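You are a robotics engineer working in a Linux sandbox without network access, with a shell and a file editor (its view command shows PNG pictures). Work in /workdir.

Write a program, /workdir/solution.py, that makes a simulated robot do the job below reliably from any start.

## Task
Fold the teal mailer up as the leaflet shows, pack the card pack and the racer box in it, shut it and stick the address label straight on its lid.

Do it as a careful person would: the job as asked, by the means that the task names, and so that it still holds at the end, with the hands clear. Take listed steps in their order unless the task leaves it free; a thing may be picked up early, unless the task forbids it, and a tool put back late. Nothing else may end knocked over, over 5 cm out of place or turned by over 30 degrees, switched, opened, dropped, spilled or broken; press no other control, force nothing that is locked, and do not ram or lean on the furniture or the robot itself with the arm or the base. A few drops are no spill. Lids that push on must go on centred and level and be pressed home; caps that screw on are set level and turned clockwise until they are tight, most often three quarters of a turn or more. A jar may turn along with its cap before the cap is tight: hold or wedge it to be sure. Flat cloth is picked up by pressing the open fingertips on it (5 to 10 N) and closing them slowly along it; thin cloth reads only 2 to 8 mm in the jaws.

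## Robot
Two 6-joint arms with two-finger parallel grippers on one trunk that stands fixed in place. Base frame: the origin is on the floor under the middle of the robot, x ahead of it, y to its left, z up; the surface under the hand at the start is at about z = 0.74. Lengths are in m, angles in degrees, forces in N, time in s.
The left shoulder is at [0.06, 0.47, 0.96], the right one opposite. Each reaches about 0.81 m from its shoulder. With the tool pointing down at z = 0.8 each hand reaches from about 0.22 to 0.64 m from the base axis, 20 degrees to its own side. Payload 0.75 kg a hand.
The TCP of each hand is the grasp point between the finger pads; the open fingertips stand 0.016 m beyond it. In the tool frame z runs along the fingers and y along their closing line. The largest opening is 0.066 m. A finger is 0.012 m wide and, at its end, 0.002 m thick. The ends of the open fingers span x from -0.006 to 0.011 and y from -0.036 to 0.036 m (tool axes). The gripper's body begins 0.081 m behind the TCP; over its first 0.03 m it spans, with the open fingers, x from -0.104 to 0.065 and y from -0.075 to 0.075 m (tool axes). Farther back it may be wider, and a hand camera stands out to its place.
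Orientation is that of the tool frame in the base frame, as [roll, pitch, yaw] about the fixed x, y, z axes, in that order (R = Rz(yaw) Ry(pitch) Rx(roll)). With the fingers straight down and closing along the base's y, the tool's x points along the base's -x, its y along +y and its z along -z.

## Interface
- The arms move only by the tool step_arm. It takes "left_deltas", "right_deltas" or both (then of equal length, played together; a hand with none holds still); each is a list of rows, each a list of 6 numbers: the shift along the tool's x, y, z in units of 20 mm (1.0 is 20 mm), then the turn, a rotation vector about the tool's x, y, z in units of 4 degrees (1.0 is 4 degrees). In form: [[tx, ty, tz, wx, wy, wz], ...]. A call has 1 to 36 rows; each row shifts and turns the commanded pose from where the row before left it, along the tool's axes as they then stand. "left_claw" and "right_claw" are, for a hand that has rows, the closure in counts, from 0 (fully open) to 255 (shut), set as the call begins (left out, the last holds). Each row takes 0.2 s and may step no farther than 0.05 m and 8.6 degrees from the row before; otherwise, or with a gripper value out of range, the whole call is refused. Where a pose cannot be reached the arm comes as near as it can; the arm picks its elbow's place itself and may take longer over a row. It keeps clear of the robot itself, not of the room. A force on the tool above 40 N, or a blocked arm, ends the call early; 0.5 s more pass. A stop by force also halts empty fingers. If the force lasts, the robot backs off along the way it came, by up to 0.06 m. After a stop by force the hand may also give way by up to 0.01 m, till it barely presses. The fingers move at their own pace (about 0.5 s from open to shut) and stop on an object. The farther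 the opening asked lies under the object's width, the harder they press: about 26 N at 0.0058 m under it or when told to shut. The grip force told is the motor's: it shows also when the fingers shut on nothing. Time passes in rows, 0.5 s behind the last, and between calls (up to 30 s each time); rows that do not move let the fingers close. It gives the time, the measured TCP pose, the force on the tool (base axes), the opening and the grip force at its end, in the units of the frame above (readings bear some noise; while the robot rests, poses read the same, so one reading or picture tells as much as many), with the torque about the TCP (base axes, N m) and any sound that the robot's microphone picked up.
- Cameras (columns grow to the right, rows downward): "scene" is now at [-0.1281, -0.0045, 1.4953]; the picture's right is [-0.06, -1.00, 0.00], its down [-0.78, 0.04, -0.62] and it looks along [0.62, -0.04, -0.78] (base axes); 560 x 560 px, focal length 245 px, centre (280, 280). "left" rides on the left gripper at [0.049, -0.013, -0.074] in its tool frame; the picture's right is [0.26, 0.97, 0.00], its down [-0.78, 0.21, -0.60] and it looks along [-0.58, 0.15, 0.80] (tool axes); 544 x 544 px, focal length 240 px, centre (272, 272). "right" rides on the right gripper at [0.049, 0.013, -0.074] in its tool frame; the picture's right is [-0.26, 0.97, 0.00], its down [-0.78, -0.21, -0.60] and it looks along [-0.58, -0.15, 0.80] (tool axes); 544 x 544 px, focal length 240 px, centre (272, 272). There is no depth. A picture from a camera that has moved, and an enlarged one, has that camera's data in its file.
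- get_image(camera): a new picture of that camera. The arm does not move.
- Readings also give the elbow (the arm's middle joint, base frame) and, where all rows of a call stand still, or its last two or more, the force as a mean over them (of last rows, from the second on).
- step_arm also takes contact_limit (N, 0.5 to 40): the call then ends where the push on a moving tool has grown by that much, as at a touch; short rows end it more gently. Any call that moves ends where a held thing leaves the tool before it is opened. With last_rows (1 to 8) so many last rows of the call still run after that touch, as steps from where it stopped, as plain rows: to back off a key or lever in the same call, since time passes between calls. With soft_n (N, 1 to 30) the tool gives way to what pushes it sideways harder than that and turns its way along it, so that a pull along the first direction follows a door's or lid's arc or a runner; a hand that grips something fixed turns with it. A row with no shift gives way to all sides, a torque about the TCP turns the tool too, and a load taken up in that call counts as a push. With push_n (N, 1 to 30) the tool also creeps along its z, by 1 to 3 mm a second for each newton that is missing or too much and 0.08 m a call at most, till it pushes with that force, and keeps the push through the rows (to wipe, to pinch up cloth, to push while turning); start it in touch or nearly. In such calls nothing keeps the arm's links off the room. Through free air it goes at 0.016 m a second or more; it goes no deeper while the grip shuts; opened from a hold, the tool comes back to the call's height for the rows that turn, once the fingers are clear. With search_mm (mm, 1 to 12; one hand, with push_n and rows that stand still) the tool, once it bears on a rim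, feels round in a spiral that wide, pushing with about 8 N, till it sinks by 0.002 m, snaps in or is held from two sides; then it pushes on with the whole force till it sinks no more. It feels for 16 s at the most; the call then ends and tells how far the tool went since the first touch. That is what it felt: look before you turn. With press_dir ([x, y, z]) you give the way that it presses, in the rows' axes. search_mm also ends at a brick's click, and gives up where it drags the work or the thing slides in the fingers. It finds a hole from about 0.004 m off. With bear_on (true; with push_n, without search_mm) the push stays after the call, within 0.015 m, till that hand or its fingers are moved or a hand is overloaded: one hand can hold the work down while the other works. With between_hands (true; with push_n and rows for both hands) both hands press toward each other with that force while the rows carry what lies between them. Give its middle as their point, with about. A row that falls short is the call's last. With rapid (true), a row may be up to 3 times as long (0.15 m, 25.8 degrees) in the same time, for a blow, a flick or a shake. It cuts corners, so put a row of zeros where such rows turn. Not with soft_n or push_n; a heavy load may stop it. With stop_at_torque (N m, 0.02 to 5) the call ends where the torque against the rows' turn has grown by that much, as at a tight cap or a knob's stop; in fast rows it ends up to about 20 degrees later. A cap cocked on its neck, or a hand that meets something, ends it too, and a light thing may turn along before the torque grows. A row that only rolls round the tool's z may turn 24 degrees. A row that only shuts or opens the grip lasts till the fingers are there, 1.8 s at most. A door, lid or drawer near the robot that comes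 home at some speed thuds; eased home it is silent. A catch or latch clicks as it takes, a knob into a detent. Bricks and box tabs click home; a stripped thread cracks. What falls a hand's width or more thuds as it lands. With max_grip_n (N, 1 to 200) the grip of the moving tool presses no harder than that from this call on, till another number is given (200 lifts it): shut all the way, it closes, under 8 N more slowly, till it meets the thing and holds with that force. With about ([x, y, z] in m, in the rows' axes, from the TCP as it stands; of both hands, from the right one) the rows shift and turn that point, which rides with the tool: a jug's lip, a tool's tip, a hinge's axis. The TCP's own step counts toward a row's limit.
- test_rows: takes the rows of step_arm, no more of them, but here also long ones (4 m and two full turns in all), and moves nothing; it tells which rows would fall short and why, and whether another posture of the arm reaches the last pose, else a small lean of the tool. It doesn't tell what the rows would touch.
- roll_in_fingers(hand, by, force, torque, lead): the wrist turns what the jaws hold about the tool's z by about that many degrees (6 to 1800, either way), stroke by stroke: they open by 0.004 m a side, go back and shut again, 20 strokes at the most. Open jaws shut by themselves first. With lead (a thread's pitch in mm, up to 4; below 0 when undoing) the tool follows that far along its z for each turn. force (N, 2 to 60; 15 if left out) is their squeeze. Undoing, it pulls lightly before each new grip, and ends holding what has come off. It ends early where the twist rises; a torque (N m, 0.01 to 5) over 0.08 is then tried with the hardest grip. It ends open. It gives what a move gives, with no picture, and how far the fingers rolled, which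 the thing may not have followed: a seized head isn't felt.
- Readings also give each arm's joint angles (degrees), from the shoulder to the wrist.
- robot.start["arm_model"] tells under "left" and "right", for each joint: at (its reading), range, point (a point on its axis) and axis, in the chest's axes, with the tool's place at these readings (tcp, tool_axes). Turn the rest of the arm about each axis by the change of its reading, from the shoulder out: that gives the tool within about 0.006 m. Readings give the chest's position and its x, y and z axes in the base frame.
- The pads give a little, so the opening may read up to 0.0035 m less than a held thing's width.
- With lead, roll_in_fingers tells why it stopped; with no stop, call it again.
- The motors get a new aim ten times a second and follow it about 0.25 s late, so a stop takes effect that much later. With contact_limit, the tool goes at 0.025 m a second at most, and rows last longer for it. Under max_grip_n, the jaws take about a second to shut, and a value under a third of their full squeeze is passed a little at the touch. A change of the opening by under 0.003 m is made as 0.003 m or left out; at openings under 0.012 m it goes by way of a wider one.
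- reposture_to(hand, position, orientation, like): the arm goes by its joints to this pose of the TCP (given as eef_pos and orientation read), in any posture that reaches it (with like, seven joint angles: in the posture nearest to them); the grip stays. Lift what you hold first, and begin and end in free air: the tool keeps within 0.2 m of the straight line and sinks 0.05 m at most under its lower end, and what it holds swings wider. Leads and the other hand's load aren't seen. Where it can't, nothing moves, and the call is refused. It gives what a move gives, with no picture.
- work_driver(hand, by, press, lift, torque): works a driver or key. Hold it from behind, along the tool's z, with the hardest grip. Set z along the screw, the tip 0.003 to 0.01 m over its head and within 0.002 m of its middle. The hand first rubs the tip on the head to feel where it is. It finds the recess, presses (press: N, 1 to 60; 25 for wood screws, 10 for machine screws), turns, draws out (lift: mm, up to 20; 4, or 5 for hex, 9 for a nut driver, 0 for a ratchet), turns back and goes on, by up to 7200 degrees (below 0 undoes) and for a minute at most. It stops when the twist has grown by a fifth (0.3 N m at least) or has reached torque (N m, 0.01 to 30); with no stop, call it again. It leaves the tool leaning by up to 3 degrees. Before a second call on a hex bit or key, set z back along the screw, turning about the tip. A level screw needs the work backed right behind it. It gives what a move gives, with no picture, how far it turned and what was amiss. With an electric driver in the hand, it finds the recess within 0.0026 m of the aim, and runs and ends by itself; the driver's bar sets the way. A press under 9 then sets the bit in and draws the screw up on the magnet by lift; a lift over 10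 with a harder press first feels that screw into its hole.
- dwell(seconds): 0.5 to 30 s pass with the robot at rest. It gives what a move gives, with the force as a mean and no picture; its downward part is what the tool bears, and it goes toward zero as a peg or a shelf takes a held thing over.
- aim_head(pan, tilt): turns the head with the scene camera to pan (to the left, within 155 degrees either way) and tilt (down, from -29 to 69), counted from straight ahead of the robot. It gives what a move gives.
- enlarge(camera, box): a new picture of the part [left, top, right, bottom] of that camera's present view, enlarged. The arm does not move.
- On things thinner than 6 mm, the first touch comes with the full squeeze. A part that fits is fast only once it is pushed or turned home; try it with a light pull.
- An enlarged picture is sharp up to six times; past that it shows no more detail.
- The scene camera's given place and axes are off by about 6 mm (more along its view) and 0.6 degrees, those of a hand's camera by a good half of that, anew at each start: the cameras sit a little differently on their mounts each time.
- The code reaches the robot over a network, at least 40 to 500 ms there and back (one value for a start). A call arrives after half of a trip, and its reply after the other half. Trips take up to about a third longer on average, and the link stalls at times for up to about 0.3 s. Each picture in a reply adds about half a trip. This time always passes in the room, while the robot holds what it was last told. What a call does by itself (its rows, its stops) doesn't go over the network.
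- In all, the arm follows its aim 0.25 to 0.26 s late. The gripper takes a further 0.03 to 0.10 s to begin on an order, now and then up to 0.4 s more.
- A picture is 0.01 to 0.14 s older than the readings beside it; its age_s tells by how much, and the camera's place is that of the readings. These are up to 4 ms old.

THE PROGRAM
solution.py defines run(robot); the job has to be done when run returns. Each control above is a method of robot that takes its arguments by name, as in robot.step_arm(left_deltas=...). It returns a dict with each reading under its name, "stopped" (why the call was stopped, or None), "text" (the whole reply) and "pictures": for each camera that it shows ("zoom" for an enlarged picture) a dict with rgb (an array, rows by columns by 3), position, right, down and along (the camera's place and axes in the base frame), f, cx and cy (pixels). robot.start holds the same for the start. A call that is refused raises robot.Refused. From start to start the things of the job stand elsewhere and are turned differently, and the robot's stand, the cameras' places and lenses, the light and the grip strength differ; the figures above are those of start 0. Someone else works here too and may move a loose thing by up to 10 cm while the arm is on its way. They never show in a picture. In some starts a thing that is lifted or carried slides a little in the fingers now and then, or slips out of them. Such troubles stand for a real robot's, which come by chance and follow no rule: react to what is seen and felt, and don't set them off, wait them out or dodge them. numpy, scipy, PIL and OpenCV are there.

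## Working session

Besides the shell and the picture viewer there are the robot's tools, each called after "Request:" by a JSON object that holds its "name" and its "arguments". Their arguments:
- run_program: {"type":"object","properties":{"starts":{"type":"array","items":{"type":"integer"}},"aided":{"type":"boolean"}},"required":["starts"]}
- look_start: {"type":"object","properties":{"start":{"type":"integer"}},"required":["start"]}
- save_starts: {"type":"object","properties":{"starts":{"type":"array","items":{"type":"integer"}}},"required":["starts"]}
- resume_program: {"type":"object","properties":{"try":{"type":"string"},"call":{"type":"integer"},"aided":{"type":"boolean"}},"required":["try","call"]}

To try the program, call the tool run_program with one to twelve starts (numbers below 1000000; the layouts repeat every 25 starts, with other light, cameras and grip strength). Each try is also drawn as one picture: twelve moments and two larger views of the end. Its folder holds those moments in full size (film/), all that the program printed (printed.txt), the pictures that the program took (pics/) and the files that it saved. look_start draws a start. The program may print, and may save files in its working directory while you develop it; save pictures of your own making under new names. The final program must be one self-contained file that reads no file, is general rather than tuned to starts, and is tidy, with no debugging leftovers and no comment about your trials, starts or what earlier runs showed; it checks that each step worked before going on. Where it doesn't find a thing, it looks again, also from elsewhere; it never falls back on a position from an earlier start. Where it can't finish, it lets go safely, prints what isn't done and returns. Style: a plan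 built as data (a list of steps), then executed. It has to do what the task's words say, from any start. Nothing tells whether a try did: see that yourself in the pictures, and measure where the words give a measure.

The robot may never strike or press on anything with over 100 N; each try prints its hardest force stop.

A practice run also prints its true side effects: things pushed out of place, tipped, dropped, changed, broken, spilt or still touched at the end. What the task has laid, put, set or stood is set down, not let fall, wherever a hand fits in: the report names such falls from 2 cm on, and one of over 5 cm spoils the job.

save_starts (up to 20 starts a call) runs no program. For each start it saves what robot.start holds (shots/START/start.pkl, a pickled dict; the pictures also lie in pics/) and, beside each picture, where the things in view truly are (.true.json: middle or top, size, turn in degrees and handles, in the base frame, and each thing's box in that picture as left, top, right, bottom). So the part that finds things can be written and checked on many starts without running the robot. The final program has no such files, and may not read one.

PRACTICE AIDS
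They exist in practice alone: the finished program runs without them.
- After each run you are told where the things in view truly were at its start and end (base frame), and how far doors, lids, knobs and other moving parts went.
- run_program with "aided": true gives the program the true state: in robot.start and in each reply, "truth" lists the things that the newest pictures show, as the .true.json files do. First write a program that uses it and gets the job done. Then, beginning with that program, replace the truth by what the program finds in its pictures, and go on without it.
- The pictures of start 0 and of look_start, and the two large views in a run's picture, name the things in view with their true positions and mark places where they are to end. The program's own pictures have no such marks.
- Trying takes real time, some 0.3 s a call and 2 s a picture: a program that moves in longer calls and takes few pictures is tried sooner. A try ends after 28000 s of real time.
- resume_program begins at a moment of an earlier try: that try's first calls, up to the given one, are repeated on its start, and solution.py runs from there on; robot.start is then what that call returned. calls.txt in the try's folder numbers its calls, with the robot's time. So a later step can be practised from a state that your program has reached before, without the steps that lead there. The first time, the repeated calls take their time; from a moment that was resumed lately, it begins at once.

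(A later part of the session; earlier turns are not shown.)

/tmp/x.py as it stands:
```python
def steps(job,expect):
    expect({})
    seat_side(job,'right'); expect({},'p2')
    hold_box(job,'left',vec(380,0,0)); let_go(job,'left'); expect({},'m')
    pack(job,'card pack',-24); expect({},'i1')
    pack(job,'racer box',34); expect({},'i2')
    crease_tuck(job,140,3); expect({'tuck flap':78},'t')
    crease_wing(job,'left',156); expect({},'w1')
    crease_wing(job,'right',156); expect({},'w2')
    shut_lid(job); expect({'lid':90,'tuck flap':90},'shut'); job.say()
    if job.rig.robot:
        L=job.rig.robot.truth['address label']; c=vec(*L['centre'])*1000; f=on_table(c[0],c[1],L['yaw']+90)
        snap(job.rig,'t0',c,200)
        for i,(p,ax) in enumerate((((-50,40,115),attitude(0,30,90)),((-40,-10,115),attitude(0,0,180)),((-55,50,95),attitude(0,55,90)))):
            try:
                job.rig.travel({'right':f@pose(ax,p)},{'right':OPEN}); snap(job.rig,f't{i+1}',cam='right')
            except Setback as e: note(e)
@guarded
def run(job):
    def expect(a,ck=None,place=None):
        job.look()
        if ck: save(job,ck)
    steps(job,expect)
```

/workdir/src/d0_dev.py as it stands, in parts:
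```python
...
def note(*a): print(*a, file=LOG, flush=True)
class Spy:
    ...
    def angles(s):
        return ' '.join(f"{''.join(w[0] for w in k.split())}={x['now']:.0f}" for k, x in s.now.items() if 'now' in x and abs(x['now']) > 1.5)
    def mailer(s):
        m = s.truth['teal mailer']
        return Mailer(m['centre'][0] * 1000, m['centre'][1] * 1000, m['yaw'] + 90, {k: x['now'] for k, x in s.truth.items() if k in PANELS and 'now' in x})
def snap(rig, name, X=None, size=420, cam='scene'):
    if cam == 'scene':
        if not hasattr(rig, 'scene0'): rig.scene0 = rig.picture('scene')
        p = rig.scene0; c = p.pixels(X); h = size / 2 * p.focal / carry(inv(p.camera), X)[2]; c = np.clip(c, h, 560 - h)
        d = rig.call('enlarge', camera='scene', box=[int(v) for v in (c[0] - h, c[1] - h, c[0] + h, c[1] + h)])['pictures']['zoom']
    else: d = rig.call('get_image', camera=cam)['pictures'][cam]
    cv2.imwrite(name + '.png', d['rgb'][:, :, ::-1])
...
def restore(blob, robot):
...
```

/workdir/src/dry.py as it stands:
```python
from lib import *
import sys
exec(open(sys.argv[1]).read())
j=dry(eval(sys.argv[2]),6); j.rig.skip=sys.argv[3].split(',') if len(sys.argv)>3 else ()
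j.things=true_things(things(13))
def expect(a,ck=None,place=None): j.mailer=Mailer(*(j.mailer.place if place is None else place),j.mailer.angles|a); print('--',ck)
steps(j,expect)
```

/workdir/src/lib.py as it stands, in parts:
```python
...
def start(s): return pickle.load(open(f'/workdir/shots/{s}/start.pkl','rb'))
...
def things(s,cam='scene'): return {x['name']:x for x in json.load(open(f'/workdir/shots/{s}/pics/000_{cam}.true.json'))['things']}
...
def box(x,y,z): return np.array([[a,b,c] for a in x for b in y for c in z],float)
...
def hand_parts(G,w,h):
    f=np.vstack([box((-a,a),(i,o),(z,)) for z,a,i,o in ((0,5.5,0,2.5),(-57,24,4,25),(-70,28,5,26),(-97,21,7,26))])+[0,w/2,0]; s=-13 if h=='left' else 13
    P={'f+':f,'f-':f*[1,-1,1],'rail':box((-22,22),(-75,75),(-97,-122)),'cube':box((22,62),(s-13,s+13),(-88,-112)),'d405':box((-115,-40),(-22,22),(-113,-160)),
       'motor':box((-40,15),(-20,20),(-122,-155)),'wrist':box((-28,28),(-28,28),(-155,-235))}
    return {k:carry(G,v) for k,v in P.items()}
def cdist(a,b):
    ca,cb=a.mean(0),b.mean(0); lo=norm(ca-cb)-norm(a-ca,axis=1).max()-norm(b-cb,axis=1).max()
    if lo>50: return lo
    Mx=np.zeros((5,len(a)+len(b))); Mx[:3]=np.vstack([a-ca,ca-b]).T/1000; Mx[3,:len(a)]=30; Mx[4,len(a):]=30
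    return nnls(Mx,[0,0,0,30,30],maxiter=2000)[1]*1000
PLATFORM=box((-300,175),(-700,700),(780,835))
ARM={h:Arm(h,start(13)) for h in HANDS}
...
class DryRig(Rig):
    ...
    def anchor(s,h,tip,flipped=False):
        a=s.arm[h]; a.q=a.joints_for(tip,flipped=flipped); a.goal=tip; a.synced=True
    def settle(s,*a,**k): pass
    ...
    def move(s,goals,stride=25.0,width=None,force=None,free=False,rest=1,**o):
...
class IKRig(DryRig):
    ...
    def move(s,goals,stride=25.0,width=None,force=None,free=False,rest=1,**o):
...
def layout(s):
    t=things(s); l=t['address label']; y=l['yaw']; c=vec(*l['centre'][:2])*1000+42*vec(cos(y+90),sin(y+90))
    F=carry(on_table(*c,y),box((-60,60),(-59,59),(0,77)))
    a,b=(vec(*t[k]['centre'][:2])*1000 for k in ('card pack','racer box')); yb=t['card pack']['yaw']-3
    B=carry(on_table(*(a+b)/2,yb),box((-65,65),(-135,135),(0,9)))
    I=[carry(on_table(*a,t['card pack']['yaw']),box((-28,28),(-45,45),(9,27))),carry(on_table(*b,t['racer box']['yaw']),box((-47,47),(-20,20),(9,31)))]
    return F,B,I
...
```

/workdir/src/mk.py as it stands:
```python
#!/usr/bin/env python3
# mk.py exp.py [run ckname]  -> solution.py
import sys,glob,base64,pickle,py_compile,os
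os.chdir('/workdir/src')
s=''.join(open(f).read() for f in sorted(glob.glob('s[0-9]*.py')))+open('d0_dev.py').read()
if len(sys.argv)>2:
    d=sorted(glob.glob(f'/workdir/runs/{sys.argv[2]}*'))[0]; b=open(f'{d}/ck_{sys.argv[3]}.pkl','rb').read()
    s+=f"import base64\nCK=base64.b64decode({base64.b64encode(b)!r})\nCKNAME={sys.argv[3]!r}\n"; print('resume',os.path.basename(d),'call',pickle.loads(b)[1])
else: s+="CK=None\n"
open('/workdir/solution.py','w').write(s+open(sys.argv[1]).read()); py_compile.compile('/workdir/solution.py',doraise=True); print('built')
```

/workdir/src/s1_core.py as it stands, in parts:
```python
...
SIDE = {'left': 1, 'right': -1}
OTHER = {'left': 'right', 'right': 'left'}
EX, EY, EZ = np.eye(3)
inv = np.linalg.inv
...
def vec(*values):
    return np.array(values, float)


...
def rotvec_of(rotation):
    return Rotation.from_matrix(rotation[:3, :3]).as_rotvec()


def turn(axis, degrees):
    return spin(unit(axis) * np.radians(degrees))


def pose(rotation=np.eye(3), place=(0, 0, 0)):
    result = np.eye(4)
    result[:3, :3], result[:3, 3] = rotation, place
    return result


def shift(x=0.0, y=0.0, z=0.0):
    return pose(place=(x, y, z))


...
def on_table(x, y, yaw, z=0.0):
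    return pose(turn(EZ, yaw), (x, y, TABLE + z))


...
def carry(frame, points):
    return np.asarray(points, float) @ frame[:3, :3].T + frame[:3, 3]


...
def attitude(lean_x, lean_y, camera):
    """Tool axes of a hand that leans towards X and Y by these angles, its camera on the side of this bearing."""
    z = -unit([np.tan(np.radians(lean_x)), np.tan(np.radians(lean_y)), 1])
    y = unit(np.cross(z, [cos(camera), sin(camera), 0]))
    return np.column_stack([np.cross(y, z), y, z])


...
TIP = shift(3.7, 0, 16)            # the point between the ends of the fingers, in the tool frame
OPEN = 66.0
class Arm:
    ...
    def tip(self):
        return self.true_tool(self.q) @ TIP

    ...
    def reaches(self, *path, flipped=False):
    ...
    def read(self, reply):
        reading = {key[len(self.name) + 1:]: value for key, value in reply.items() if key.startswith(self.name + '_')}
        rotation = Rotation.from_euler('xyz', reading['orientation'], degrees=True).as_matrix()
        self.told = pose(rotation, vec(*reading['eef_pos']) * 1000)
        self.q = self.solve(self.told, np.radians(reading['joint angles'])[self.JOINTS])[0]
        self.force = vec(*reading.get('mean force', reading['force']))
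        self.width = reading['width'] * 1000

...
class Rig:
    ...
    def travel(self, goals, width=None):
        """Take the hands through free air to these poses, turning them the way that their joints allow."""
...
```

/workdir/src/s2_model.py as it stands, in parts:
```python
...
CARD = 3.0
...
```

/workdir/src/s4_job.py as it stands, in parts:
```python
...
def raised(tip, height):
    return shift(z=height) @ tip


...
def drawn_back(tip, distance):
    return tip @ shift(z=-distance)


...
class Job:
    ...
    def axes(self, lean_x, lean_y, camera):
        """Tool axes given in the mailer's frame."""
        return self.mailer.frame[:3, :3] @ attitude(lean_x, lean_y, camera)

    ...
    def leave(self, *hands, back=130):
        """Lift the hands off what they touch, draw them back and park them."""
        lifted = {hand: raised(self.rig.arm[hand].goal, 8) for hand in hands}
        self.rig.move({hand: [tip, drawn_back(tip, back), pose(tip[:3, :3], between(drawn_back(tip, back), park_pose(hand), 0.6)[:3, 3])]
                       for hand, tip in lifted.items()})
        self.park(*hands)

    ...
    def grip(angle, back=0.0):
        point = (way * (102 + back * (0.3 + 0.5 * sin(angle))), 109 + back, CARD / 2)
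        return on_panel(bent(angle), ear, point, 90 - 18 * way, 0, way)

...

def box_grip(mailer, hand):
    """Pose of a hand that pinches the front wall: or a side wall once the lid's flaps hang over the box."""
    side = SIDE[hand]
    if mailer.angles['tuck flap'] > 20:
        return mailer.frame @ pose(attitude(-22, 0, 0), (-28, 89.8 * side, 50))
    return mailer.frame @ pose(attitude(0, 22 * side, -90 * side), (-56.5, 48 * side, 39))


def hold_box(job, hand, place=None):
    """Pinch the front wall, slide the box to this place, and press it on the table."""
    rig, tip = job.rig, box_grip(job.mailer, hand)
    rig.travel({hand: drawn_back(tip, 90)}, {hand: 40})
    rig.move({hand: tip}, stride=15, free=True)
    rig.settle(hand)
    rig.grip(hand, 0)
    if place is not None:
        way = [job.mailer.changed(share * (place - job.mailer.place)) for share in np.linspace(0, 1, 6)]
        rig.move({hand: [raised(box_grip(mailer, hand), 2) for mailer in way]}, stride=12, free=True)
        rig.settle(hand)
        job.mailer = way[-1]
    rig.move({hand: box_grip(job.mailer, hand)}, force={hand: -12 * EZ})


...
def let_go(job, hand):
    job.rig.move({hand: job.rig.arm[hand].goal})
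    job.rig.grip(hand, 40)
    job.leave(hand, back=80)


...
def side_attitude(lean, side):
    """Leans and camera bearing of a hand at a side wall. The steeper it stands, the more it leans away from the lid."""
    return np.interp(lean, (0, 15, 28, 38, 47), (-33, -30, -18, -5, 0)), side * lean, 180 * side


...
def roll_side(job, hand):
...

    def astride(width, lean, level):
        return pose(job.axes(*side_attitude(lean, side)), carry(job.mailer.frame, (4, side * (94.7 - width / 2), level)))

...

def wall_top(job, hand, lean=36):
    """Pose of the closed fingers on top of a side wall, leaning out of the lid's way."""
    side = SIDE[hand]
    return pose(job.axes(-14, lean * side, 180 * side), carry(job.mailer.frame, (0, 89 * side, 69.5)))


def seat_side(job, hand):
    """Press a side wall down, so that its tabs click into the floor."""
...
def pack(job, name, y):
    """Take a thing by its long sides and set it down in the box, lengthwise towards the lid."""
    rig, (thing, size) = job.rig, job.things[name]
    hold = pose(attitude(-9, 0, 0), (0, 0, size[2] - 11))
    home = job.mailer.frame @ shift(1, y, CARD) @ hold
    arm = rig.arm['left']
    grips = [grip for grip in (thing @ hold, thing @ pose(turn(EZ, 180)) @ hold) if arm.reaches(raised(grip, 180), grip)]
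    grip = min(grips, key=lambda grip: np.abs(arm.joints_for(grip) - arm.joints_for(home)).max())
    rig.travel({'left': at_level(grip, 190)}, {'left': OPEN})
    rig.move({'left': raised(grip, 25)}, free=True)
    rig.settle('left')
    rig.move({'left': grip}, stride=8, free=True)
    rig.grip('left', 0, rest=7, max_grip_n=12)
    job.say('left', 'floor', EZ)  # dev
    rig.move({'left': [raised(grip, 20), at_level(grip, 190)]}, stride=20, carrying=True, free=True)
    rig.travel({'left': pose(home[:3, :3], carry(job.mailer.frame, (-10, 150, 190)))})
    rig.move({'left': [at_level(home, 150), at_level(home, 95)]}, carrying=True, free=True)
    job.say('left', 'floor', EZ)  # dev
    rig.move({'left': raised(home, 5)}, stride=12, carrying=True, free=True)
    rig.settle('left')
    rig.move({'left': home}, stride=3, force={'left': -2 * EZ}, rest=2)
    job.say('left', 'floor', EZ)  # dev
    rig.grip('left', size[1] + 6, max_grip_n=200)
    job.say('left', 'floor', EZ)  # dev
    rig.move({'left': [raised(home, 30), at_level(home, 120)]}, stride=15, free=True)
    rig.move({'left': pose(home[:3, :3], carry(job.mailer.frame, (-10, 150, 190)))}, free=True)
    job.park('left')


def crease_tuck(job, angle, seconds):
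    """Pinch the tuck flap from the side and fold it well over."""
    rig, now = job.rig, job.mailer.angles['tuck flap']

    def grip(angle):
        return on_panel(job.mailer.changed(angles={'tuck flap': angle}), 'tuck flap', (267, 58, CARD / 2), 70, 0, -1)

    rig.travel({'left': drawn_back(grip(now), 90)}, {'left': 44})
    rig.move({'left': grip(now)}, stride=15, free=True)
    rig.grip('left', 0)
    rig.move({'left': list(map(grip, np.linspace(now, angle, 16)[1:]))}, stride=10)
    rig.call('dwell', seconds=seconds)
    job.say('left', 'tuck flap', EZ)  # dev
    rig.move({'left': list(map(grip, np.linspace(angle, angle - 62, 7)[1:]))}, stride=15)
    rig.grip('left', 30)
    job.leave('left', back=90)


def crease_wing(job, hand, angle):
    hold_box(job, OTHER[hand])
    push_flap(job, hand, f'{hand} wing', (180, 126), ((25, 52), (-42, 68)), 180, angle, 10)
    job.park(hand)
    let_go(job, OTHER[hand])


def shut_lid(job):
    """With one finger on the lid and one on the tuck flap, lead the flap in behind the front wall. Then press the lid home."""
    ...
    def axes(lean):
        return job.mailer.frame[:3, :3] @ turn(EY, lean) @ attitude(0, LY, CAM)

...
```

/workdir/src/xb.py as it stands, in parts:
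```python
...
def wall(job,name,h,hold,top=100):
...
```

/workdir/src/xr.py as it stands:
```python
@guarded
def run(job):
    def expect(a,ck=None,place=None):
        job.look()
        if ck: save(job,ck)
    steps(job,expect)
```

View /workdir/v/a.png

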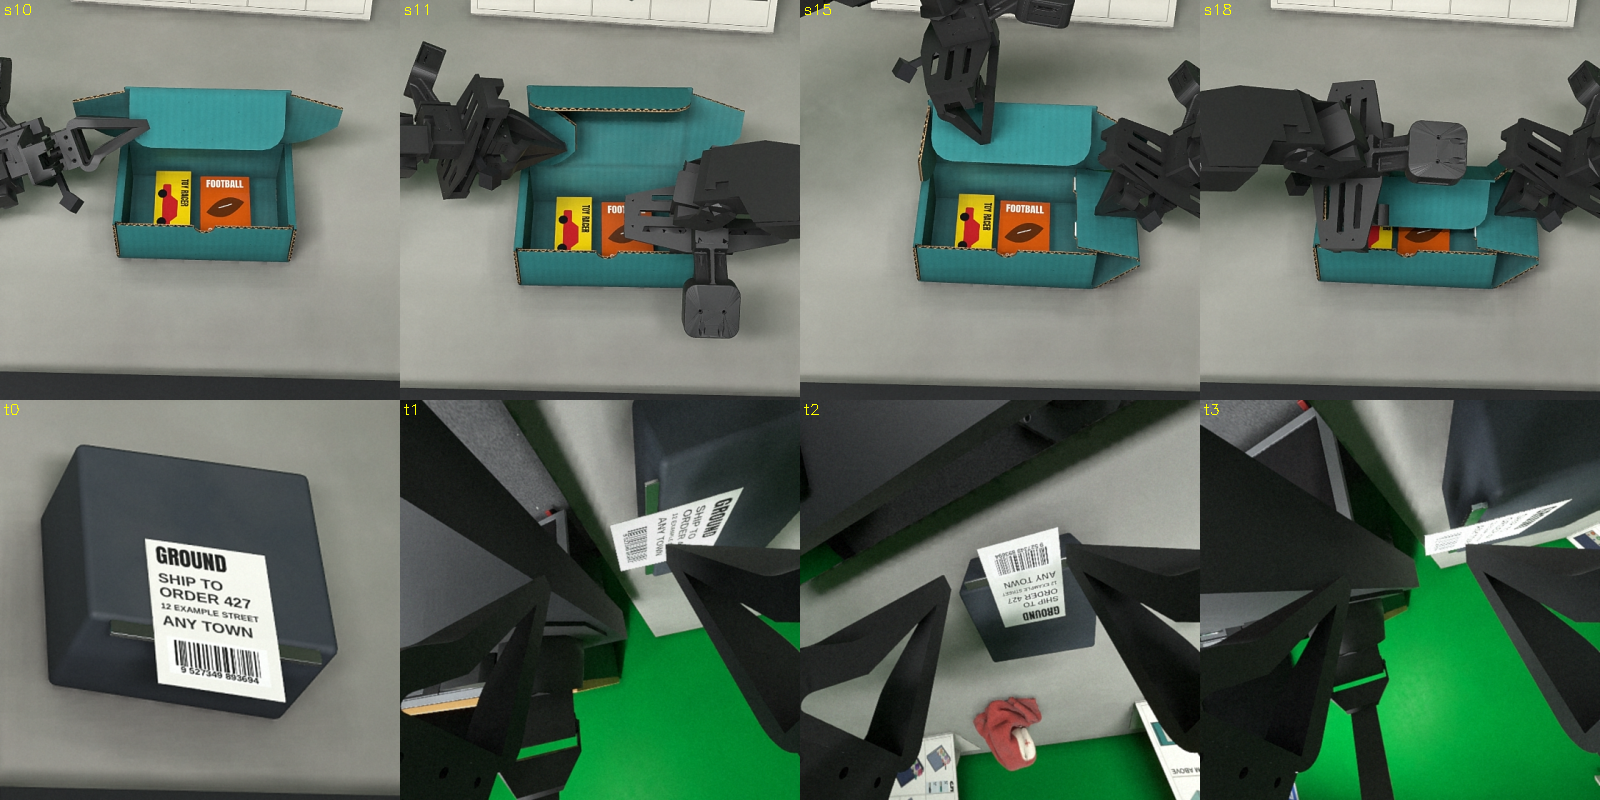

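```bash
cd /workdir/src; cat > o13.py <<'E'
from lib import *
import sys
def label_frame(s):
    L=things(s)['address label']; return on_table(L['centre'][0]*1000,L['centre'][1]*1000,L['yaw']+90,75)
def lgrip(f,side,beta,psi,phi,cam):
    # side +1: hand on the label's left; beta diagonal toward the free end; psi bend up of the end; phi twist
    return f@shift(-30,side*14,0)@pose(turn(EX,side*phi)@turn(EY,psi)@turn(EZ,side*(90+beta))@np.column_stack([cam*EY,-cam*EZ,-EX]))
def clear(s,G):
    F=layout(s)[0]; F[:,2]=np.minimum(F[:,2],815); F=carry(label_frame(s),box((-13,101),(-59,59),(-75,0))); H=hand_parts(G,24,'right')
    g={k+'-t':v[:,2].min()-740 for k,v in H.items()}|{k+'-P':cdist(v,PLATFORM) for k,v in H.items()}|{k+'-F':cdist(v,F) for k,v in H.items()}
    k=min(g,key=g.get); return round(g[k]),k
if __name__=='__main__':
  for beta,psi,phi in ((20,0,15),(20,0,30),(20,0,50),(45,30,0),(45,45,0),(30,45,0),(45,30,25),(60,0,45),(80,40,0)):
    res=[]
    for s in range(25):
        b=(-99,'')
        for side in (1,-1):
            for cam in (1,-1):
                G=lgrip(label_frame(s),side,beta,psi,phi,cam)
                for fl in (False,True):
                    if ARM['right'].reaches(drawn_back(G,50),G,raised(G,60),flipped=fl):
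                        c=clear(s,G); b=max(b,(c[0],f"{'L' if side>0 else 'R'}{'+' if cam>0 else '-'}{'f' if fl else ''}"))
        res.append(f'{b[0]}{b[1]}' if b[0]>-99 else 'X')
    print(beta,psi,phi,*res)
E
python3 o13.py
```

```text
20 0 15 12R-f 12L+f 0R-f 0R-f 0R-f 0R-f 8L+f 12R-f 0R-f 12L- 12R-f 12L- 0R-f 0R-f 0R-f 0R-f 12R-f 0R-f 2R-f 12L+f 12L+ 12L- 12R-f 12L- 12R-f
20 0 30 12R-f 12R-f 0R-f 0R-f 0R-f 0L-f 12R-f 12R-f 0R-f 12R-f 12R-f 12L- 0R-f 0R-f 0R-f 0R-f 12R-f 0R-f 12R-f 12R-f 12L+ 12R-f 12R-f 12L- 12R-f
20 0 50 12R-f 12R-f 0R-f 12L-f 7R-f 8L-f 12R-f 12R-f 0R-f 12R-f 12R-f 12L-f 10L-f 12L-f 0R-f 1R-f 12R-f 9L-f 12R-f 12R-f 12L-f 12R-f 12R-f 12L-f 12R-f
45 30 0 11R-f 11L-f 0R-f 0L-f 0R-f 0L-f 0R-f 11R-f 0R-f 11L-f 11R-f 11L-f 0L-f 0L-f 0R-f 0R-f 2R-f 0L-f 0R-f 11L-f 1L- 11L-f 11R-f 11L-f 11R-f
45 45 0 8R-f 8L-f 0R-f 0L-f 0R-f 0L-f 0R-f 8R-f 0R-f 8R-f 8R-f 8L-f 0L-f 0L-f 0R-f 0R-f 2R-f 0R-f 0R-f 8L-f 2L-f 8L-f 8R-f 8L-f 8R-f
30 45 0 7R-f 7L-f 0R-f 0R-f 0R-f 0L-f 0R-f 7R-f 0R-f 7R-f 7R-f 7L- 0R-f 0R-f 0R-f 0R-f 7R-f 0R-f 0R-f 7L-f 7L- 7L- 7R-f 7L- 7R-f
45 30 25 12R-f 12L-f 0L-f 0L-f 0L-f 0L-f 0R-f 12R-f 0R-f 12L-f 12R-f 12L-f 0L-f 0L-f 0R-f 0R-f 1R-f 0L-f 0R-f 12L-f 1L-f 12L-f 12R-f 12L-f 12R-f
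60 0 45 0R-f 0L-f 0L-f 0L-f 0L-f 0R-f 0R-f 11R-f 0R+f 14L+f 5R-f 14L+f 0R-f 0L-f 0L-f 0L-f 0R-f 0L-f 0L-f 0L-f 0R-f 14L+f 14R-f 14L+f 0R-f
80 40 0 0R-f 0L-f 0L-f 0R-f 0L-f 0R-f 0R-f 7R-f 0L-f 12R-f 12R-f 9L-f 0R-f 0R-f 0L-f 0L+f 0R-f 0R-f 0L-f 0R-f 0R-f 12R-f 12R-f 7L-f 0R-f
```

```bash
cd /workdir/src; python3 -c "
import cv2,numpy as np,glob
r='/workdir/runs/061_start13/'
f=cv2.imread(sorted(glob.glob(r+'film/*'))[-1]); print(f.shape)
h,w=f.shape[:2]
a=cv2.resize(f[int(h*.33):int(h*.85),int(w*.2):int(w*.8)],(640,544),interpolation=cv2.INTER_CUBIC)
g=lambda im:(255*(im/255.)**0.55).astype(np.uint8)
cv2.imwrite('/workdir/v/a.png',np.hstack([g(a),g(cv2.imread(r+'t1.png')),g(cv2.imread(r+'t2.png'))]))"
```

```text
(400, 640, 3)
```

View /workdir/v/a.png

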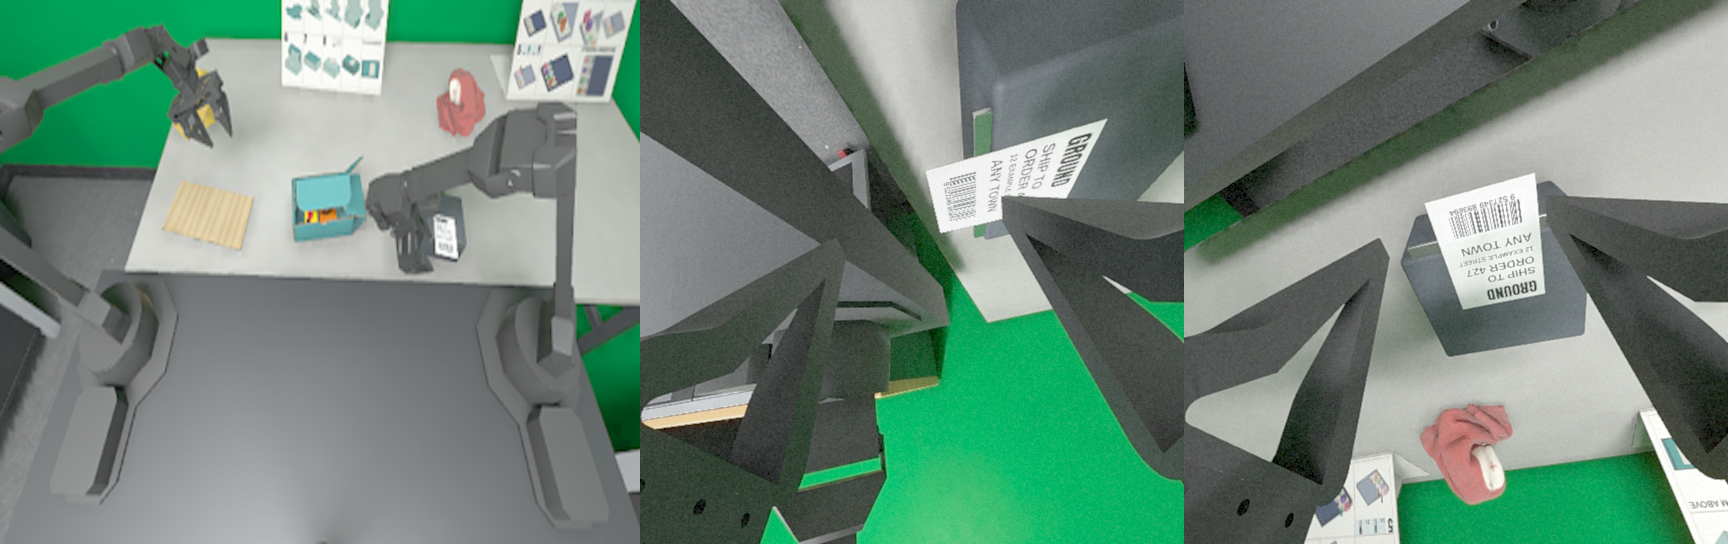

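```bash
cd /workdir/src; cat > o14.py <<'E'
from lib import *
r='/workdir/runs/061_start13/'
job=restore(open(r+'ck_shut.pkl','rb').read(),None); a=job.rig.arm['right']
f=on_table(278,-348,-9); ims=[]
for i,(p,ax) in enumerate((((-50,40,115),attitude(0,30,90)),((-40,-10,115),attitude(0,0,180)),((-55,50,95),attitude(0,55,90)))):
    cam=f@pose(ax,p)@inv(TIP)@a.mount
    im=cv2.imread(r+f't{i+1}.png'); im=(255*(im/255.)**0.5).astype(np.uint8)
    F=start(13)['pictures']['right']['f']
    for (x,z),col in (((175,830),(0,0,255)),((175,810),(255,0,0)),((175,740),(0,255,255))):
        P=carry(inv(cam),[[x,y,z] for y in range(-700,200,12)]); P=P[P[:,2]>10]; q=P[:,:2]/P[:,2:]*F+272
        for u in q: cv2.circle(im,tuple(u.astype(int)),2,col,-1)
    ims.append(im)
cv2.imwrite('/workdir/v/a.png',np.hstack(ims))
E
python3 o14.py
```

```text
(no output)
```

View /workdir/v/a.png

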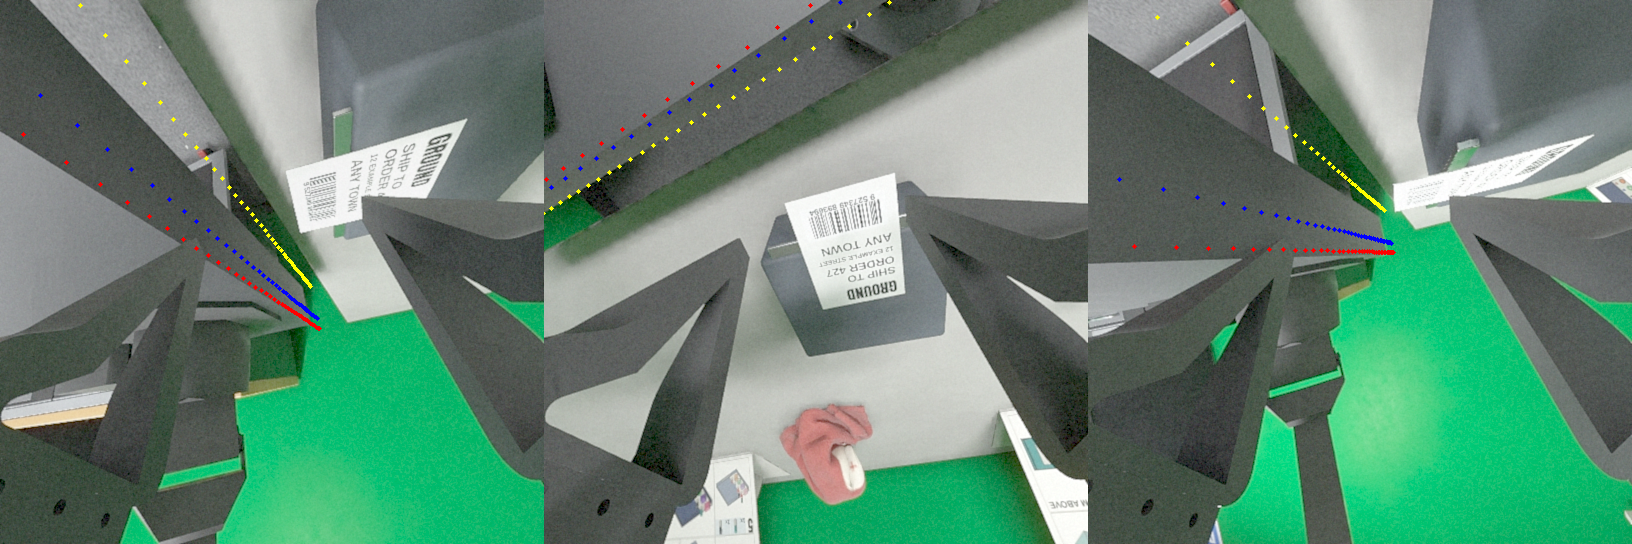

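```bash
cd /workdir/src; sed -i 's/^PLATFORM=.*/PLATFORM=box((-300,178),(-700,700),(770,833))/' lib.py; python3 - <<'E'
s=open('o13.py').read()
s=s.replace("((20,0,15),(20,0,30),(20,0,50),(45,30,0),(45,45,0),(30,45,0),(45,30,25),(60,0,45),(80,40,0))","eval(sys.argv[1])")
open('o13.py','w').write(s)
E
python3 o13.py "((0,0,20),(0,0,30),(0,0,40),(0,0,50))" > /tmp/l.txt & python3 o13.py "((8,0,25),(8,0,40),(-10,0,40),(0,20,40))"; wait; cat /tmp/l.txt
```

```text
8 0 25 4R-f 4R-f 4R-f 3L-f 4R-f 3L-f 4R-f 4R-f 0R-f 4R-f 4R-f 4R-f 3L-f 4R-f 4R-f 4R-f 4R-f 4R-f 4R-f 4R-f 4L- 4R-f 4R-f 4R-f 4R-f
8 0 40 6R-f 6R-f 6R-f 6L-f 6R-f 6L-f 6R-f 6R-f 0R-f 6R-f 6R-f 6R-f 6L-f 6R-f 6R-f 6R-f 6R-f 6R-f 6R-f 6R-f 6L-f 6R-f 6R-f 6R-f 6R-f
-10 0 40 0R-f 0R-f 0R-f 0R-f 0R-f 0R-f 0R-f 0R-f 0R-f 0R-f 0R-f 0R-f 0R-f 0R-f 0R-f 0R-f 0R-f 0R-f 0R-f 0R-f 0R-f 0R-f 0R-f 0R-f 0R-f
0 20 40 9R-f 9R-f 7R-f 9L-f 9R-f 9L-f 9R-f 9R-f 0R-f 9R-f 9R-f 9R-f 9L-f 9L-f 1R-f 8R-f 9R-f 9R-f 9R-f 9R-f 9L- 9R-f 9R-f 9R-f 9R-f
0 0 20 0R-f 0R-f 0R-f 0R-f 0R-f 0R-f 0R-f 0R-f 0R-f 0R-f 0R-f 0R-f 0R-f 0R-f 0R-f 0R-f 0R-f 0R-f 0R-f 0R-f 0L- 0R-f 0R-f 0R-f 0R-f
0 0 30 0R-f 0R-f 0R-f 0R-f 0R-f 0R-f 0R-f 0R-f 0R-f 0R-f 0R-f 0R-f 0R-f 0R-f 0R-f 0R-f 0R-f 0R-f 0R-f 0R-f 0L- 0R-f 0R-f 0R-f 0R-f
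0 0 40 1R-f 1R-f 1R-f 1R-f 1R-f 1L-f 1R-f 1R-f 0R-f 1R-f 1R-f 1R-f 1L-f 1R-f 1R-f 1R-f 1R-f 1R-f 1R-f 1R-f 1L- 1R-f 1R-f 1R-f 1R-f
0 0 50 5R-f 5R-f 5R-f 5R-f 5R-f 5L-f 5R-f 5R-f 0R-f 5R-f 5R-f 5R-f 5L-f 5R-f 5R-f 5R-f 5R-f 5R-f 5R-f 5R-f 5L- 5R-f 5R-f 5R-f 5R-f
```

```bash
cd /workdir/src; python3 - <<'E'
s=open('s4_job.py').read()
a=s.index("    def astride(width, lean, level):"); b=s.index('def wall_top')
s=s[:a]+'''    for width, lean in ((30, 8), (18, 3)):
        rig.move({hand: astride(job, hand, width, lean, 30)}, stride=4, width={hand: width}, force={hand: inward}, rest=2)
        job.say(hand, 'floor', side * EY)  # dev
    squeeze_side(job, hand)
    let_go(job, OTHER[hand])


def astride(job, hand, width, lean, level):
    """Pose of a hand over a side wall, with its outer finger against the wall."""
    side = SIDE[hand]
    return pose(job.axes(*side_attitude(lean, side)), carry(job.mailer.frame, (4, side * (94.7 - width / 2), level)))


def squeeze_side(job, hand):
    """Slide down the doubled wall with a light grip, which takes the tabs to their slots and draws them in."""
    rig = job.rig
    rig.move({hand: astride(job, hand, 10, 0, 34)}, stride=4, width={hand: 0}, rest=6, max_grip_n=7)
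    job.say(hand, 'floor', SIDE[hand] * EY)  # dev
    rig.move({hand: astride(job, hand, 10, 0, 16)}, stride=3, force={hand: -12 * EZ}, rest=3)
    job.say(hand, 'floor', SIDE[hand] * EY)  # dev
    rig.move({hand: astride(job, hand, 20, 0, 22)}, width={hand: 26}, max_grip_n=200)
    job.say(hand, 'floor', SIDE[hand] * EY)  # dev
    rig.move({hand: astride(job, hand, 36, 0, 32)}, width={hand: OPEN})
    job.leave(hand)


'''+s[b:]
s=s.replace('''    if mailer.angles['tuck flap'] > 20:
        return mailer.frame @ pose(attitude(-22, 0, 0), (-28, 89.8 * side, 50))''','''    if packed:
        return mailer.frame @ pose(attitude(-29, 0, 0), (-22, 89.8 * side, 50))''').replace("def box_grip(mailer, hand):","def box_grip(mailer, hand, packed=False):")
s=s.replace("or a side wall once the lid's flaps hang over the box.","or a side wall of the packed box, clear of the lid's flaps.")
s=s.replace("def hold_box(job, hand, place=None):","def hold_box(job, hand, place=None, packed=False):").replace("rig, tip = job.rig, box_grip(job.mailer, hand)\n","rig, tip = job.rig, box_grip(job.mailer, hand, packed)\n").replace("rig.move({hand: box_grip(job.mailer, hand)}, force={hand: -12 * EZ})","rig.move({hand: box_grip(job.mailer, hand, packed)}, force={hand: -12 * EZ})")
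s=s.replace('''def crease_wing(job, hand, angle):
    hold_box(job, OTHER[hand])''','''def crease_wing(job, hand, angle):
    hold_box(job, OTHER[hand], packed=True)''')
s=s.replace('''    rig.travel({'left': drawn_back(grip(now), 90)}, {'left': 44})''','''    hold_box(job, 'right', packed=True)
    rig.travel({'left': drawn_back(grip(now), 90)}, {'left': 44})''').replace('''    job.leave('left', back=90)
''','''    job.leave('left', back=90)
    let_go(job, 'right')
''')
s=s.replace("shift(1, y, CARD)","shift(3, y, CARD)")
open('s4_job.py','w').write(s)
E
cat > x9.py <<'E'
def lgrip(f,side,beta,psi,phi,cam):
    return f@shift(-30,side*14,0)@pose(turn(EX,side*phi)@turn(EY,psi)@turn(EZ,side*(90+beta))@np.column_stack([cam*EY,-cam*EZ,-EX]))
def probe(job):
    rig=job.rig; L=rig.robot.truth['address label']; c=vec(*L['centre'])*1000; f=on_table(c[0],c[1],L['yaw']+90,75)
    def tell(n):
        snap(rig,n,rig.arm['right'].tip[:3,3]+(30,0,0),220); snap(rig,n+'r',cam='right'); a=rig.arm['right']
        note(n,{k:v for k,v in rig.robot.truth['address label'].items() if k not in('name','box')},a.tip[:3,3].round(),a.force,a.width)
    G=lgrip(f,-1,10,0,28,-1)
    rig.anchor('right',raised(drawn_back(G,70),40),True)
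    rig.move({'right':drawn_back(G,35)},width={'right':26},free=True); rig.settle('right'); tell('t0')
    rig.move({'right':G},stride=6,free=True); tell('t1')
    rig.move({'right':raised(G,8)},width={'right':0},rest=5); tell('t2')
    rig.move({'right':raised(G,25)},stride=4); tell('t3')
    rig.move({'right':raised(G,50)},stride=4); tell('t4')
    rig.move({'right':raised(G,110)},stride=8); tell('t5')
def steps(job,expect):
    expect({})
    hold_box(job,'left'); t=astride(job,'right',36,0,32); job.rig.travel({'right':drawn_back(t,90)},{'right':40}); job.rig.move({'right':t},stride=12,free=True)
    squeeze_side(job,'right'); let_go(job,'left')
    seat_side(job,'right'); expect({},'p2')
    SNAP[0]=False
    hold_box(job,'left',vec(370,20,0)); let_go(job,'left'); expect({},'m')
    pack(job,'card pack',-24); expect({},'i1')
    pack(job,'racer box',34); expect({},'i2')
    SNAP[0]=True
    crease_tuck(job,140,3); expect({'tuck flap':78},'t')
    crease_wing(job,'left',158); expect({},'w1')
    crease_wing(job,'right',158); expect({},'w2')
    shut_lid(job); expect({'lid':90,'tuck flap':90},'shut'); job.say()
    if job.rig.robot: probe(job)
E
python3 dry.py x9.py "Mailer(380,110,0,TRAY)" floor,rwt,riw,row,fw,rw,lw,tf,lid,low,liw,lwt,lfe,rfe | tail -22; cat x9.py xr.py > /tmp/x.py; python3 mk.py /tmp/x.py 060 s2
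cat > lg.sh <<'E'
#!/bin/bash
d=$(ls -dt /workdir/runs/*/ | head -1); cat $d/log.txt | sed -E 's/ (l|r)(fe|be|ow)=(89|90)\??//g; s/ (fw|bw)=(88|89|90)\??//g; s/ (l|r)wt=9[1-4]\??//g; s/ (l|r)iw=8[5-8]\??//g; s/\.([] ])/\1/g; s/ +/ /g; s/array//g' | cut -c1-${1:-200}
E
```

```text
-- None
5 r.f--rbe=5
6 r.f+-rbe=0 r.f--rbe=0
7 r.f+-rbe=0 r.f--rbe=0
-- p2
-- m
-- i1
-- i2
-- t
-- w1
-- w2
-- shut
resume 060_start13 call 486
built
```

Request:
{"name": "resume_program", "arguments": {"try": "060_start13", "call": 486, "aided": true}}

```text
start 13: the program ran to its end; ended at 1274 s after 253 calls; force stops 0; side effects: none; picture: runs/062_start13/film.png
truly, at the start (base frame, m): teal mailer middle [0.348, 0.0, 0.741], turned -90.0 degrees; card pack middle [0.345, 0.323, 0.758], turned -6.0 degrees; teal mailer inside top [0.352, 0.0, 0.743], turned -90.0 degrees; racer box middle [0.365, 0.452, 0.76], turned -13.0 degrees; address label middle [0.278, -0.348, 0.815], turned -99.0 degrees; teal mailer right outer wall middle [0.347, -0.126, 0.741], turned to -0.0 degrees (shut 90.0, open 0.0); teal mailer left inner wall middle [0.348, 0.197, 0.741], turned to 0.0 degrees (shut 90.0, open 0.0); teal mailer right wall top middle [0.347, -0.162, 0.741], turned to 0.0 degrees (shut 90.0, open 0.0); teal mailer right front ear middle [0.26, -0.115, 0.741], turned to -0.0 degrees (shut 90.0, open 0.0); teal mailer left wall top middle [0.348, 0.162, 0.741], turned to 0.0 degrees (shut 90.0, open 0.0); teal mailer right back ear middle [0.435, -0.115, 0.741], turned to 0.0 degrees (shut 90.0, open 0.0); teal mailer right inner wall middle [0.347, -0.197, 0.741], turned to 0.0 degrees (shut 90.0, open 0.0); teal mailer left outer wall middle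 [0.348, 0.126, 0.741], turned to -0.0 degrees (shut 90.0, open 0.0); teal mailer front wall middle [0.259, 0.0, 0.741], turned to 0.0 degrees (shut 90.0, open 0.0); teal mailer back wall middle [0.437, 0.0, 0.741], turned to -0.0 degrees (shut 90.0, open 0.0); teal mailer left back ear middle [0.436, 0.115, 0.741], turned to 0.0 degrees (shut 90.0, open 0.0)
truly, at the end (base frame, m): teal mailer middle [0.347, 0.025, 0.742], turned -89.0 degrees; card pack middle [0.345, 0.001, 0.752], turned -89.0 degrees; racer box middle [0.346, 0.061, 0.754], turned -178.0 degrees; address label middle [0.278, -0.348, 0.815], turned -99.0 degrees; label feeder middle [0.319, -0.355, 0.777], turned -99.0 degrees; teal mailer left lid wing middle [0.358, 0.131, 0.842], turned to -6.3 degrees (shut 90.0, open 0.0); teal mailer left wall top middle [0.345, 0.116, 0.806], turned to 94.9 degrees (shut 90.0, open 0.0); order board middle [0.355, 0.392, 0.744], turned -9.0 degrees; teal mailer left outer wall middle [0.345, 0.119, 0.774], turned to 89.6 degrees (shut 90.0, open 0.0); teal mailer left inner wall middle [0.345, 0.112, 0.774], turned to 85.5 degrees (shut 90.0, open 0.0); teal mailer lid middle [0.358, 0.026, 0.84], turned to 51.7 degrees (shut 90.0, open 0.0); teal mailer tuck flap middle [0.289, 0.024, 0.859], turned to 65.5 degrees (shut 90.0, open 0.0); teal mailer back wall middle [0.402, 0.026, 0.774], turned to 91.2 degrees (shut 90.0, open 0.0); teal mailer front wall middle [0.291, 0.024, 0.774], turned to 91.1 degrees (shut 90.0, open 0.0); teal mailer right lid wing middle [0.369, -0.075, 0.852], turned to -39.6 degrees (shut 90.0, open 0.0); teal mailer right wall top middle [0.348, -0.065, 0.807], turned to 88.9 degrees (shut 90.0, open 0.0)
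truly, parts that move: teal mailer right outer wall turns from 90 (shut) to 0 (open) degrees: -0 at the start, -0 to 90.4 on the way, 89.6 at the end; teal mailer left inner wall turns from 90 (shut) to 0 (open) degrees: 0 at the start, 0 to 87.4 on the way, 85.5 at the end; teal mailer right wall top turns from 90 (shut) to 0 (open) degrees: 0 at the start, 0 to 89.5 on the way, 88.9 at the end; teal mailer right front ear turns from 90 (shut) to 0 (open) degrees: -0 at the start, -0 to 90 on the way, 89.7 at the end; teal mailer left wall top turns from 90 (shut) to 0 (open) degrees: 0 at the start, 0 to 94.9 on the way, 94.9 at the end; teal mailer right back ear turns from 90 (shut) to 0 (open) degrees: 0 at the start, 0 to 90.1 on the way, 89.7 at the end; teal mailer right inner wall turns from 90 (shut) to 0 (open) degrees: 0 at the start, 0 to 108.8 on the way, 90.4 at the end; teal mailer left outer wall turns from 90 (shut) to 0 (open) degrees: -0 at the start, -0 to 90.4 on the way, 89.6 at the end
```

```bash
cd /workdir/src; ./lg.sh 230
```

```text
look [380 111 0] rwt=70? riw=109? rw=4? 
s00 riw=108 rwt=72 rw=4 at [379 111 -1] tip [ 4.8 -94 33.3] F [ 4 11 -4] w 8.7
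NOTE 507 heard : click, click
s01 riw=99 rwt=81 at [379 111 -1] tip [ 2 -94.8 6.2] F [-1 -3 16] w 8.7
s02 riw=98 rwt=81 at [379 112 0] tip [ 5.5 -98 22.5] F [ 2 3 -6] w 25.8
s03 rwt=81 riw=98 rw=4 at [381 112 0] tip [ -2.3 -89.6 69.6] F [-4 -6 16] w 0.0
s04 rwt=81 riw=98 rw=4 at [381 112 0] tip [ -2.2 -89.7 69.6] F [ 1 1 25] w 0.0
look [381 112 0] rwt=82? riw=98? rw=4? heard: click, click
== checkpoint p2 call 538 t 912.2
look [370 18 0] rwt=82 riw=97? rw=4 
== checkpoint m call 562 t 945.6
s05 rw=4 rwt=82 at [370 18 0] tip [-51.3 309.2 15.8] F [ 0 -0 4] w 55.1
s06 rwt=82 riw=97 rw=4 at [370 18 0] tip [ 2.1 4.5 95.3] F [ 0 -3 3] w 55.1
s07 riw=97 rwt=82 at [370 18 0] tip [ 2.4 3.5 10.1] F [-5 8 5] w 55.1
s08 riw=97 rwt=82 at [370 18 0] tip [ 1.9 7.8 10 ] F [-5 9 0] w 61.9
look [370 18 0] rwt=82 riw=97? rw=4 ('c', ([ 1., -24., 3]), 0)
== checkpoint i1 call 588 t 998.0
s09 rw=4 rwt=82 riw=97 at [370 18 0] tip [-10 414.6 19.4] F [1 0 3] w 38.8
s10 rwt=82 at [370 18 0] tip [ 1 53.5 94.4] F [ 2 -2 3] w 38.8
s11 riw=97 at [370 18 0] tip [ 2.7 55.1 13.7] F [-2 3 10] w 38.8
s12 riw=97 at [370 18 0] tip [ 2.3 58.6 13.9] F [-3 5 -0] w 46.0
look [370 18 0] rwt=82 riw=97? rw=4 ('c', ([ 1., -24., 3]), 0) ('r', ([ 3., 36., 3]), 0)
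== checkpoint i2 call 615 t 1051.3
s13 rwt=82 riw=98 tf=136 l=3 rw=4 at [371 17 -1] tip [267.3 57.5 0.7] F [-5 1 7] w 1.9
look [371 17 -1] tf=76 rwt=82 riw=97? rw=4 ('c', ([ 0.4, -24 , 3 ]), 1) ('r', ([ 2.4, 36 , 3 ]), 1)
== checkpoint t call 645 t 1116.0
s14 rwt=82 riw=98 lw=35 l=22 rw=4 tf=76 at [367 18 1] tip [178 47.5 5.3] F [-4 9 6] w 0.0
s15 lw=21 rwt=82 riw=98 rw=4 at [362 19 3] tip [184.9 97.4 -3.4] F [ 1 0 -5] w 0.0
look [369 18 0] bw=91? l=10? tf=76 lw=17 rwt=82 riw=97? rw=4 ('c', ([ 0., -24., 3]), 1) ('r', ([ 0., 36., 3]), 2)
== checkpoint w1 call 674 t 1167.9
s16 rw=35 l=22 rwt=88 lw=16 at [363 16 -3] tip [172.9 -48.5 0.7] F [ -3 -13 6] w 0.0
s17 rw=19 rwt=89 lw=16 at [354 13 -8] tip [176.1 -90 -3.8] F [ 0 0 -5] w 0.0
look [365 17 -1] bw=91? l=11? tf=78 lw=16 rwt=89 riw=90? rw=17 ('c', ([ -1.6, -24 , 3 ]), -1) ('r', ([ 0.4, 35 , 3 ]), 1)
== checkpoint w2 call 703 t 1219.9
s18 rwt=89 tf=112 riw=90 rw=17 l=13 lw=16 at [365 17 -1] tip [ -2.7 24.1 152.4] F [ 1 -1 6] w 40.7
s19 rwt=89 tf=111 rw=13 riw=90 l=22 lw=16 at [365 17 -1] tip [ 24 24.1 146.8] F [ 10 -10 2] w 41.0
s20 rwt=89 tf=113 rw=-21 riw=90 l=34 lw=15 at [365 17 -1] tip [ 8.3 23.9 135.7] F [ 8 -9 4] w 41.4
s21 rwt=89 tf=115 rw=-49 riw=90 l=51 at [365 17 -1] tip [ -3.3 23.1 115.9] F [ 1 -2 10] w 41.4
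s22 rwt=89 rw=-59 tf=111 riw=90 l=63 lwt=95 lw=-7 at [365 17 -1] tip [-11.7 22.7 101.2] F [-0 -1 9] w 41.4
s23 rwt=89 tf=87 rw=-58 riw=90 l=62 lwt=95 at [364 17 -1] tip [-12.1 27.7 103.5] F [ 9 -9 -2] w 66.1
s24 rw=-72 rwt=89 tf=52 riw=90 fw=91 l=86 lwt=95 at [364 17 -1] tip [-23 28.5 72.6] F [-8 16 18] w 66.1
s25 rw=-72 rwt=89 tf=41 riw=90 fw=91 l=87 lwt=95 at [364 17 -1] tip [-23 28.6 71.4] F [-6 13 27] w 66.1
look [347 25 1] fw=91? bw=91? l=52 tf=66 lwt=95 lw=-6 rwt=89 riw=90? rw=-40 ('c', ([ -2.4, -24 , 3 ]), 0) ('r', ([-0.4, 36 , 3 ]), 1)
== checkpoint shut call 736 t 1265.3
s26 lw=-6 lwt=95 rw=-40 rwt=89 l=52 tf=66 at [347 25 1] tip [ 17.3 -314.1 222 ] F [-8 -2 -2] w 0.0
NOTE 739 right hand out of reach, approached as far as the arm can : row 2 (row 2: the arm would meet the robot's body; short by 0.018 m and 0.0 degrees)
trouble {'right': (([ -45., 3., 162., -124., -69., 99]), (np.float64(38.089138119772), np.float64(0.8990268999011168)))}
ob,expect)
 File "solution.py", line 1275, in steps
 if job.rig.robot: probe(job)
 File "solution.py", line 1255, in probe
 rig.move({'right':drawn_back(G,35)},width={'right':26},free=True); rig.settle('right'); tell('t0')
 File "solution.py", line 298, in move
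 self.play({hand: way + way[-1:] * rest for hand, way in commands.items()}, width or {}, options)
 File "solution.py", line 326, in play
 raise (Slip if 'held thing' in trouble else Setback)(f'a move was stopped: {trouble}')
<run_path>.Setback: a move was stopped: right hand out of reach, approached as far as the arm can
```

```bash
cd /workdir/src; cat > x10.py <<'E'
def lgrip(f,side,beta,psi,phi,cam):
    return f@shift(-30,side*14,0)@pose(turn(EX,side*phi)@turn(EY,psi)@turn(EZ,side*(90+beta))@np.column_stack([cam*EY,-cam*EZ,-EX]))
@guarded
def run(job):
    rig=job.rig; a=rig.arm['right']; f=on_table(278,-348,-9,75)
    for side,cam in ((-1,-1),(1,-1),(1,1)):
        G=lgrip(f,side,10,0,28,cam); d=inv(a.told)@G@inv(TIP)
        r=rig.robot._r.test_rows(right_deltas=[np.r_[d[:3,3]/20,np.degrees(rotvec_of(d))/4].tolist()])
        note(side,cam,list(r.keys())); note(r['text'])
E
python3 mk.py x10.py
```

```text
built
```

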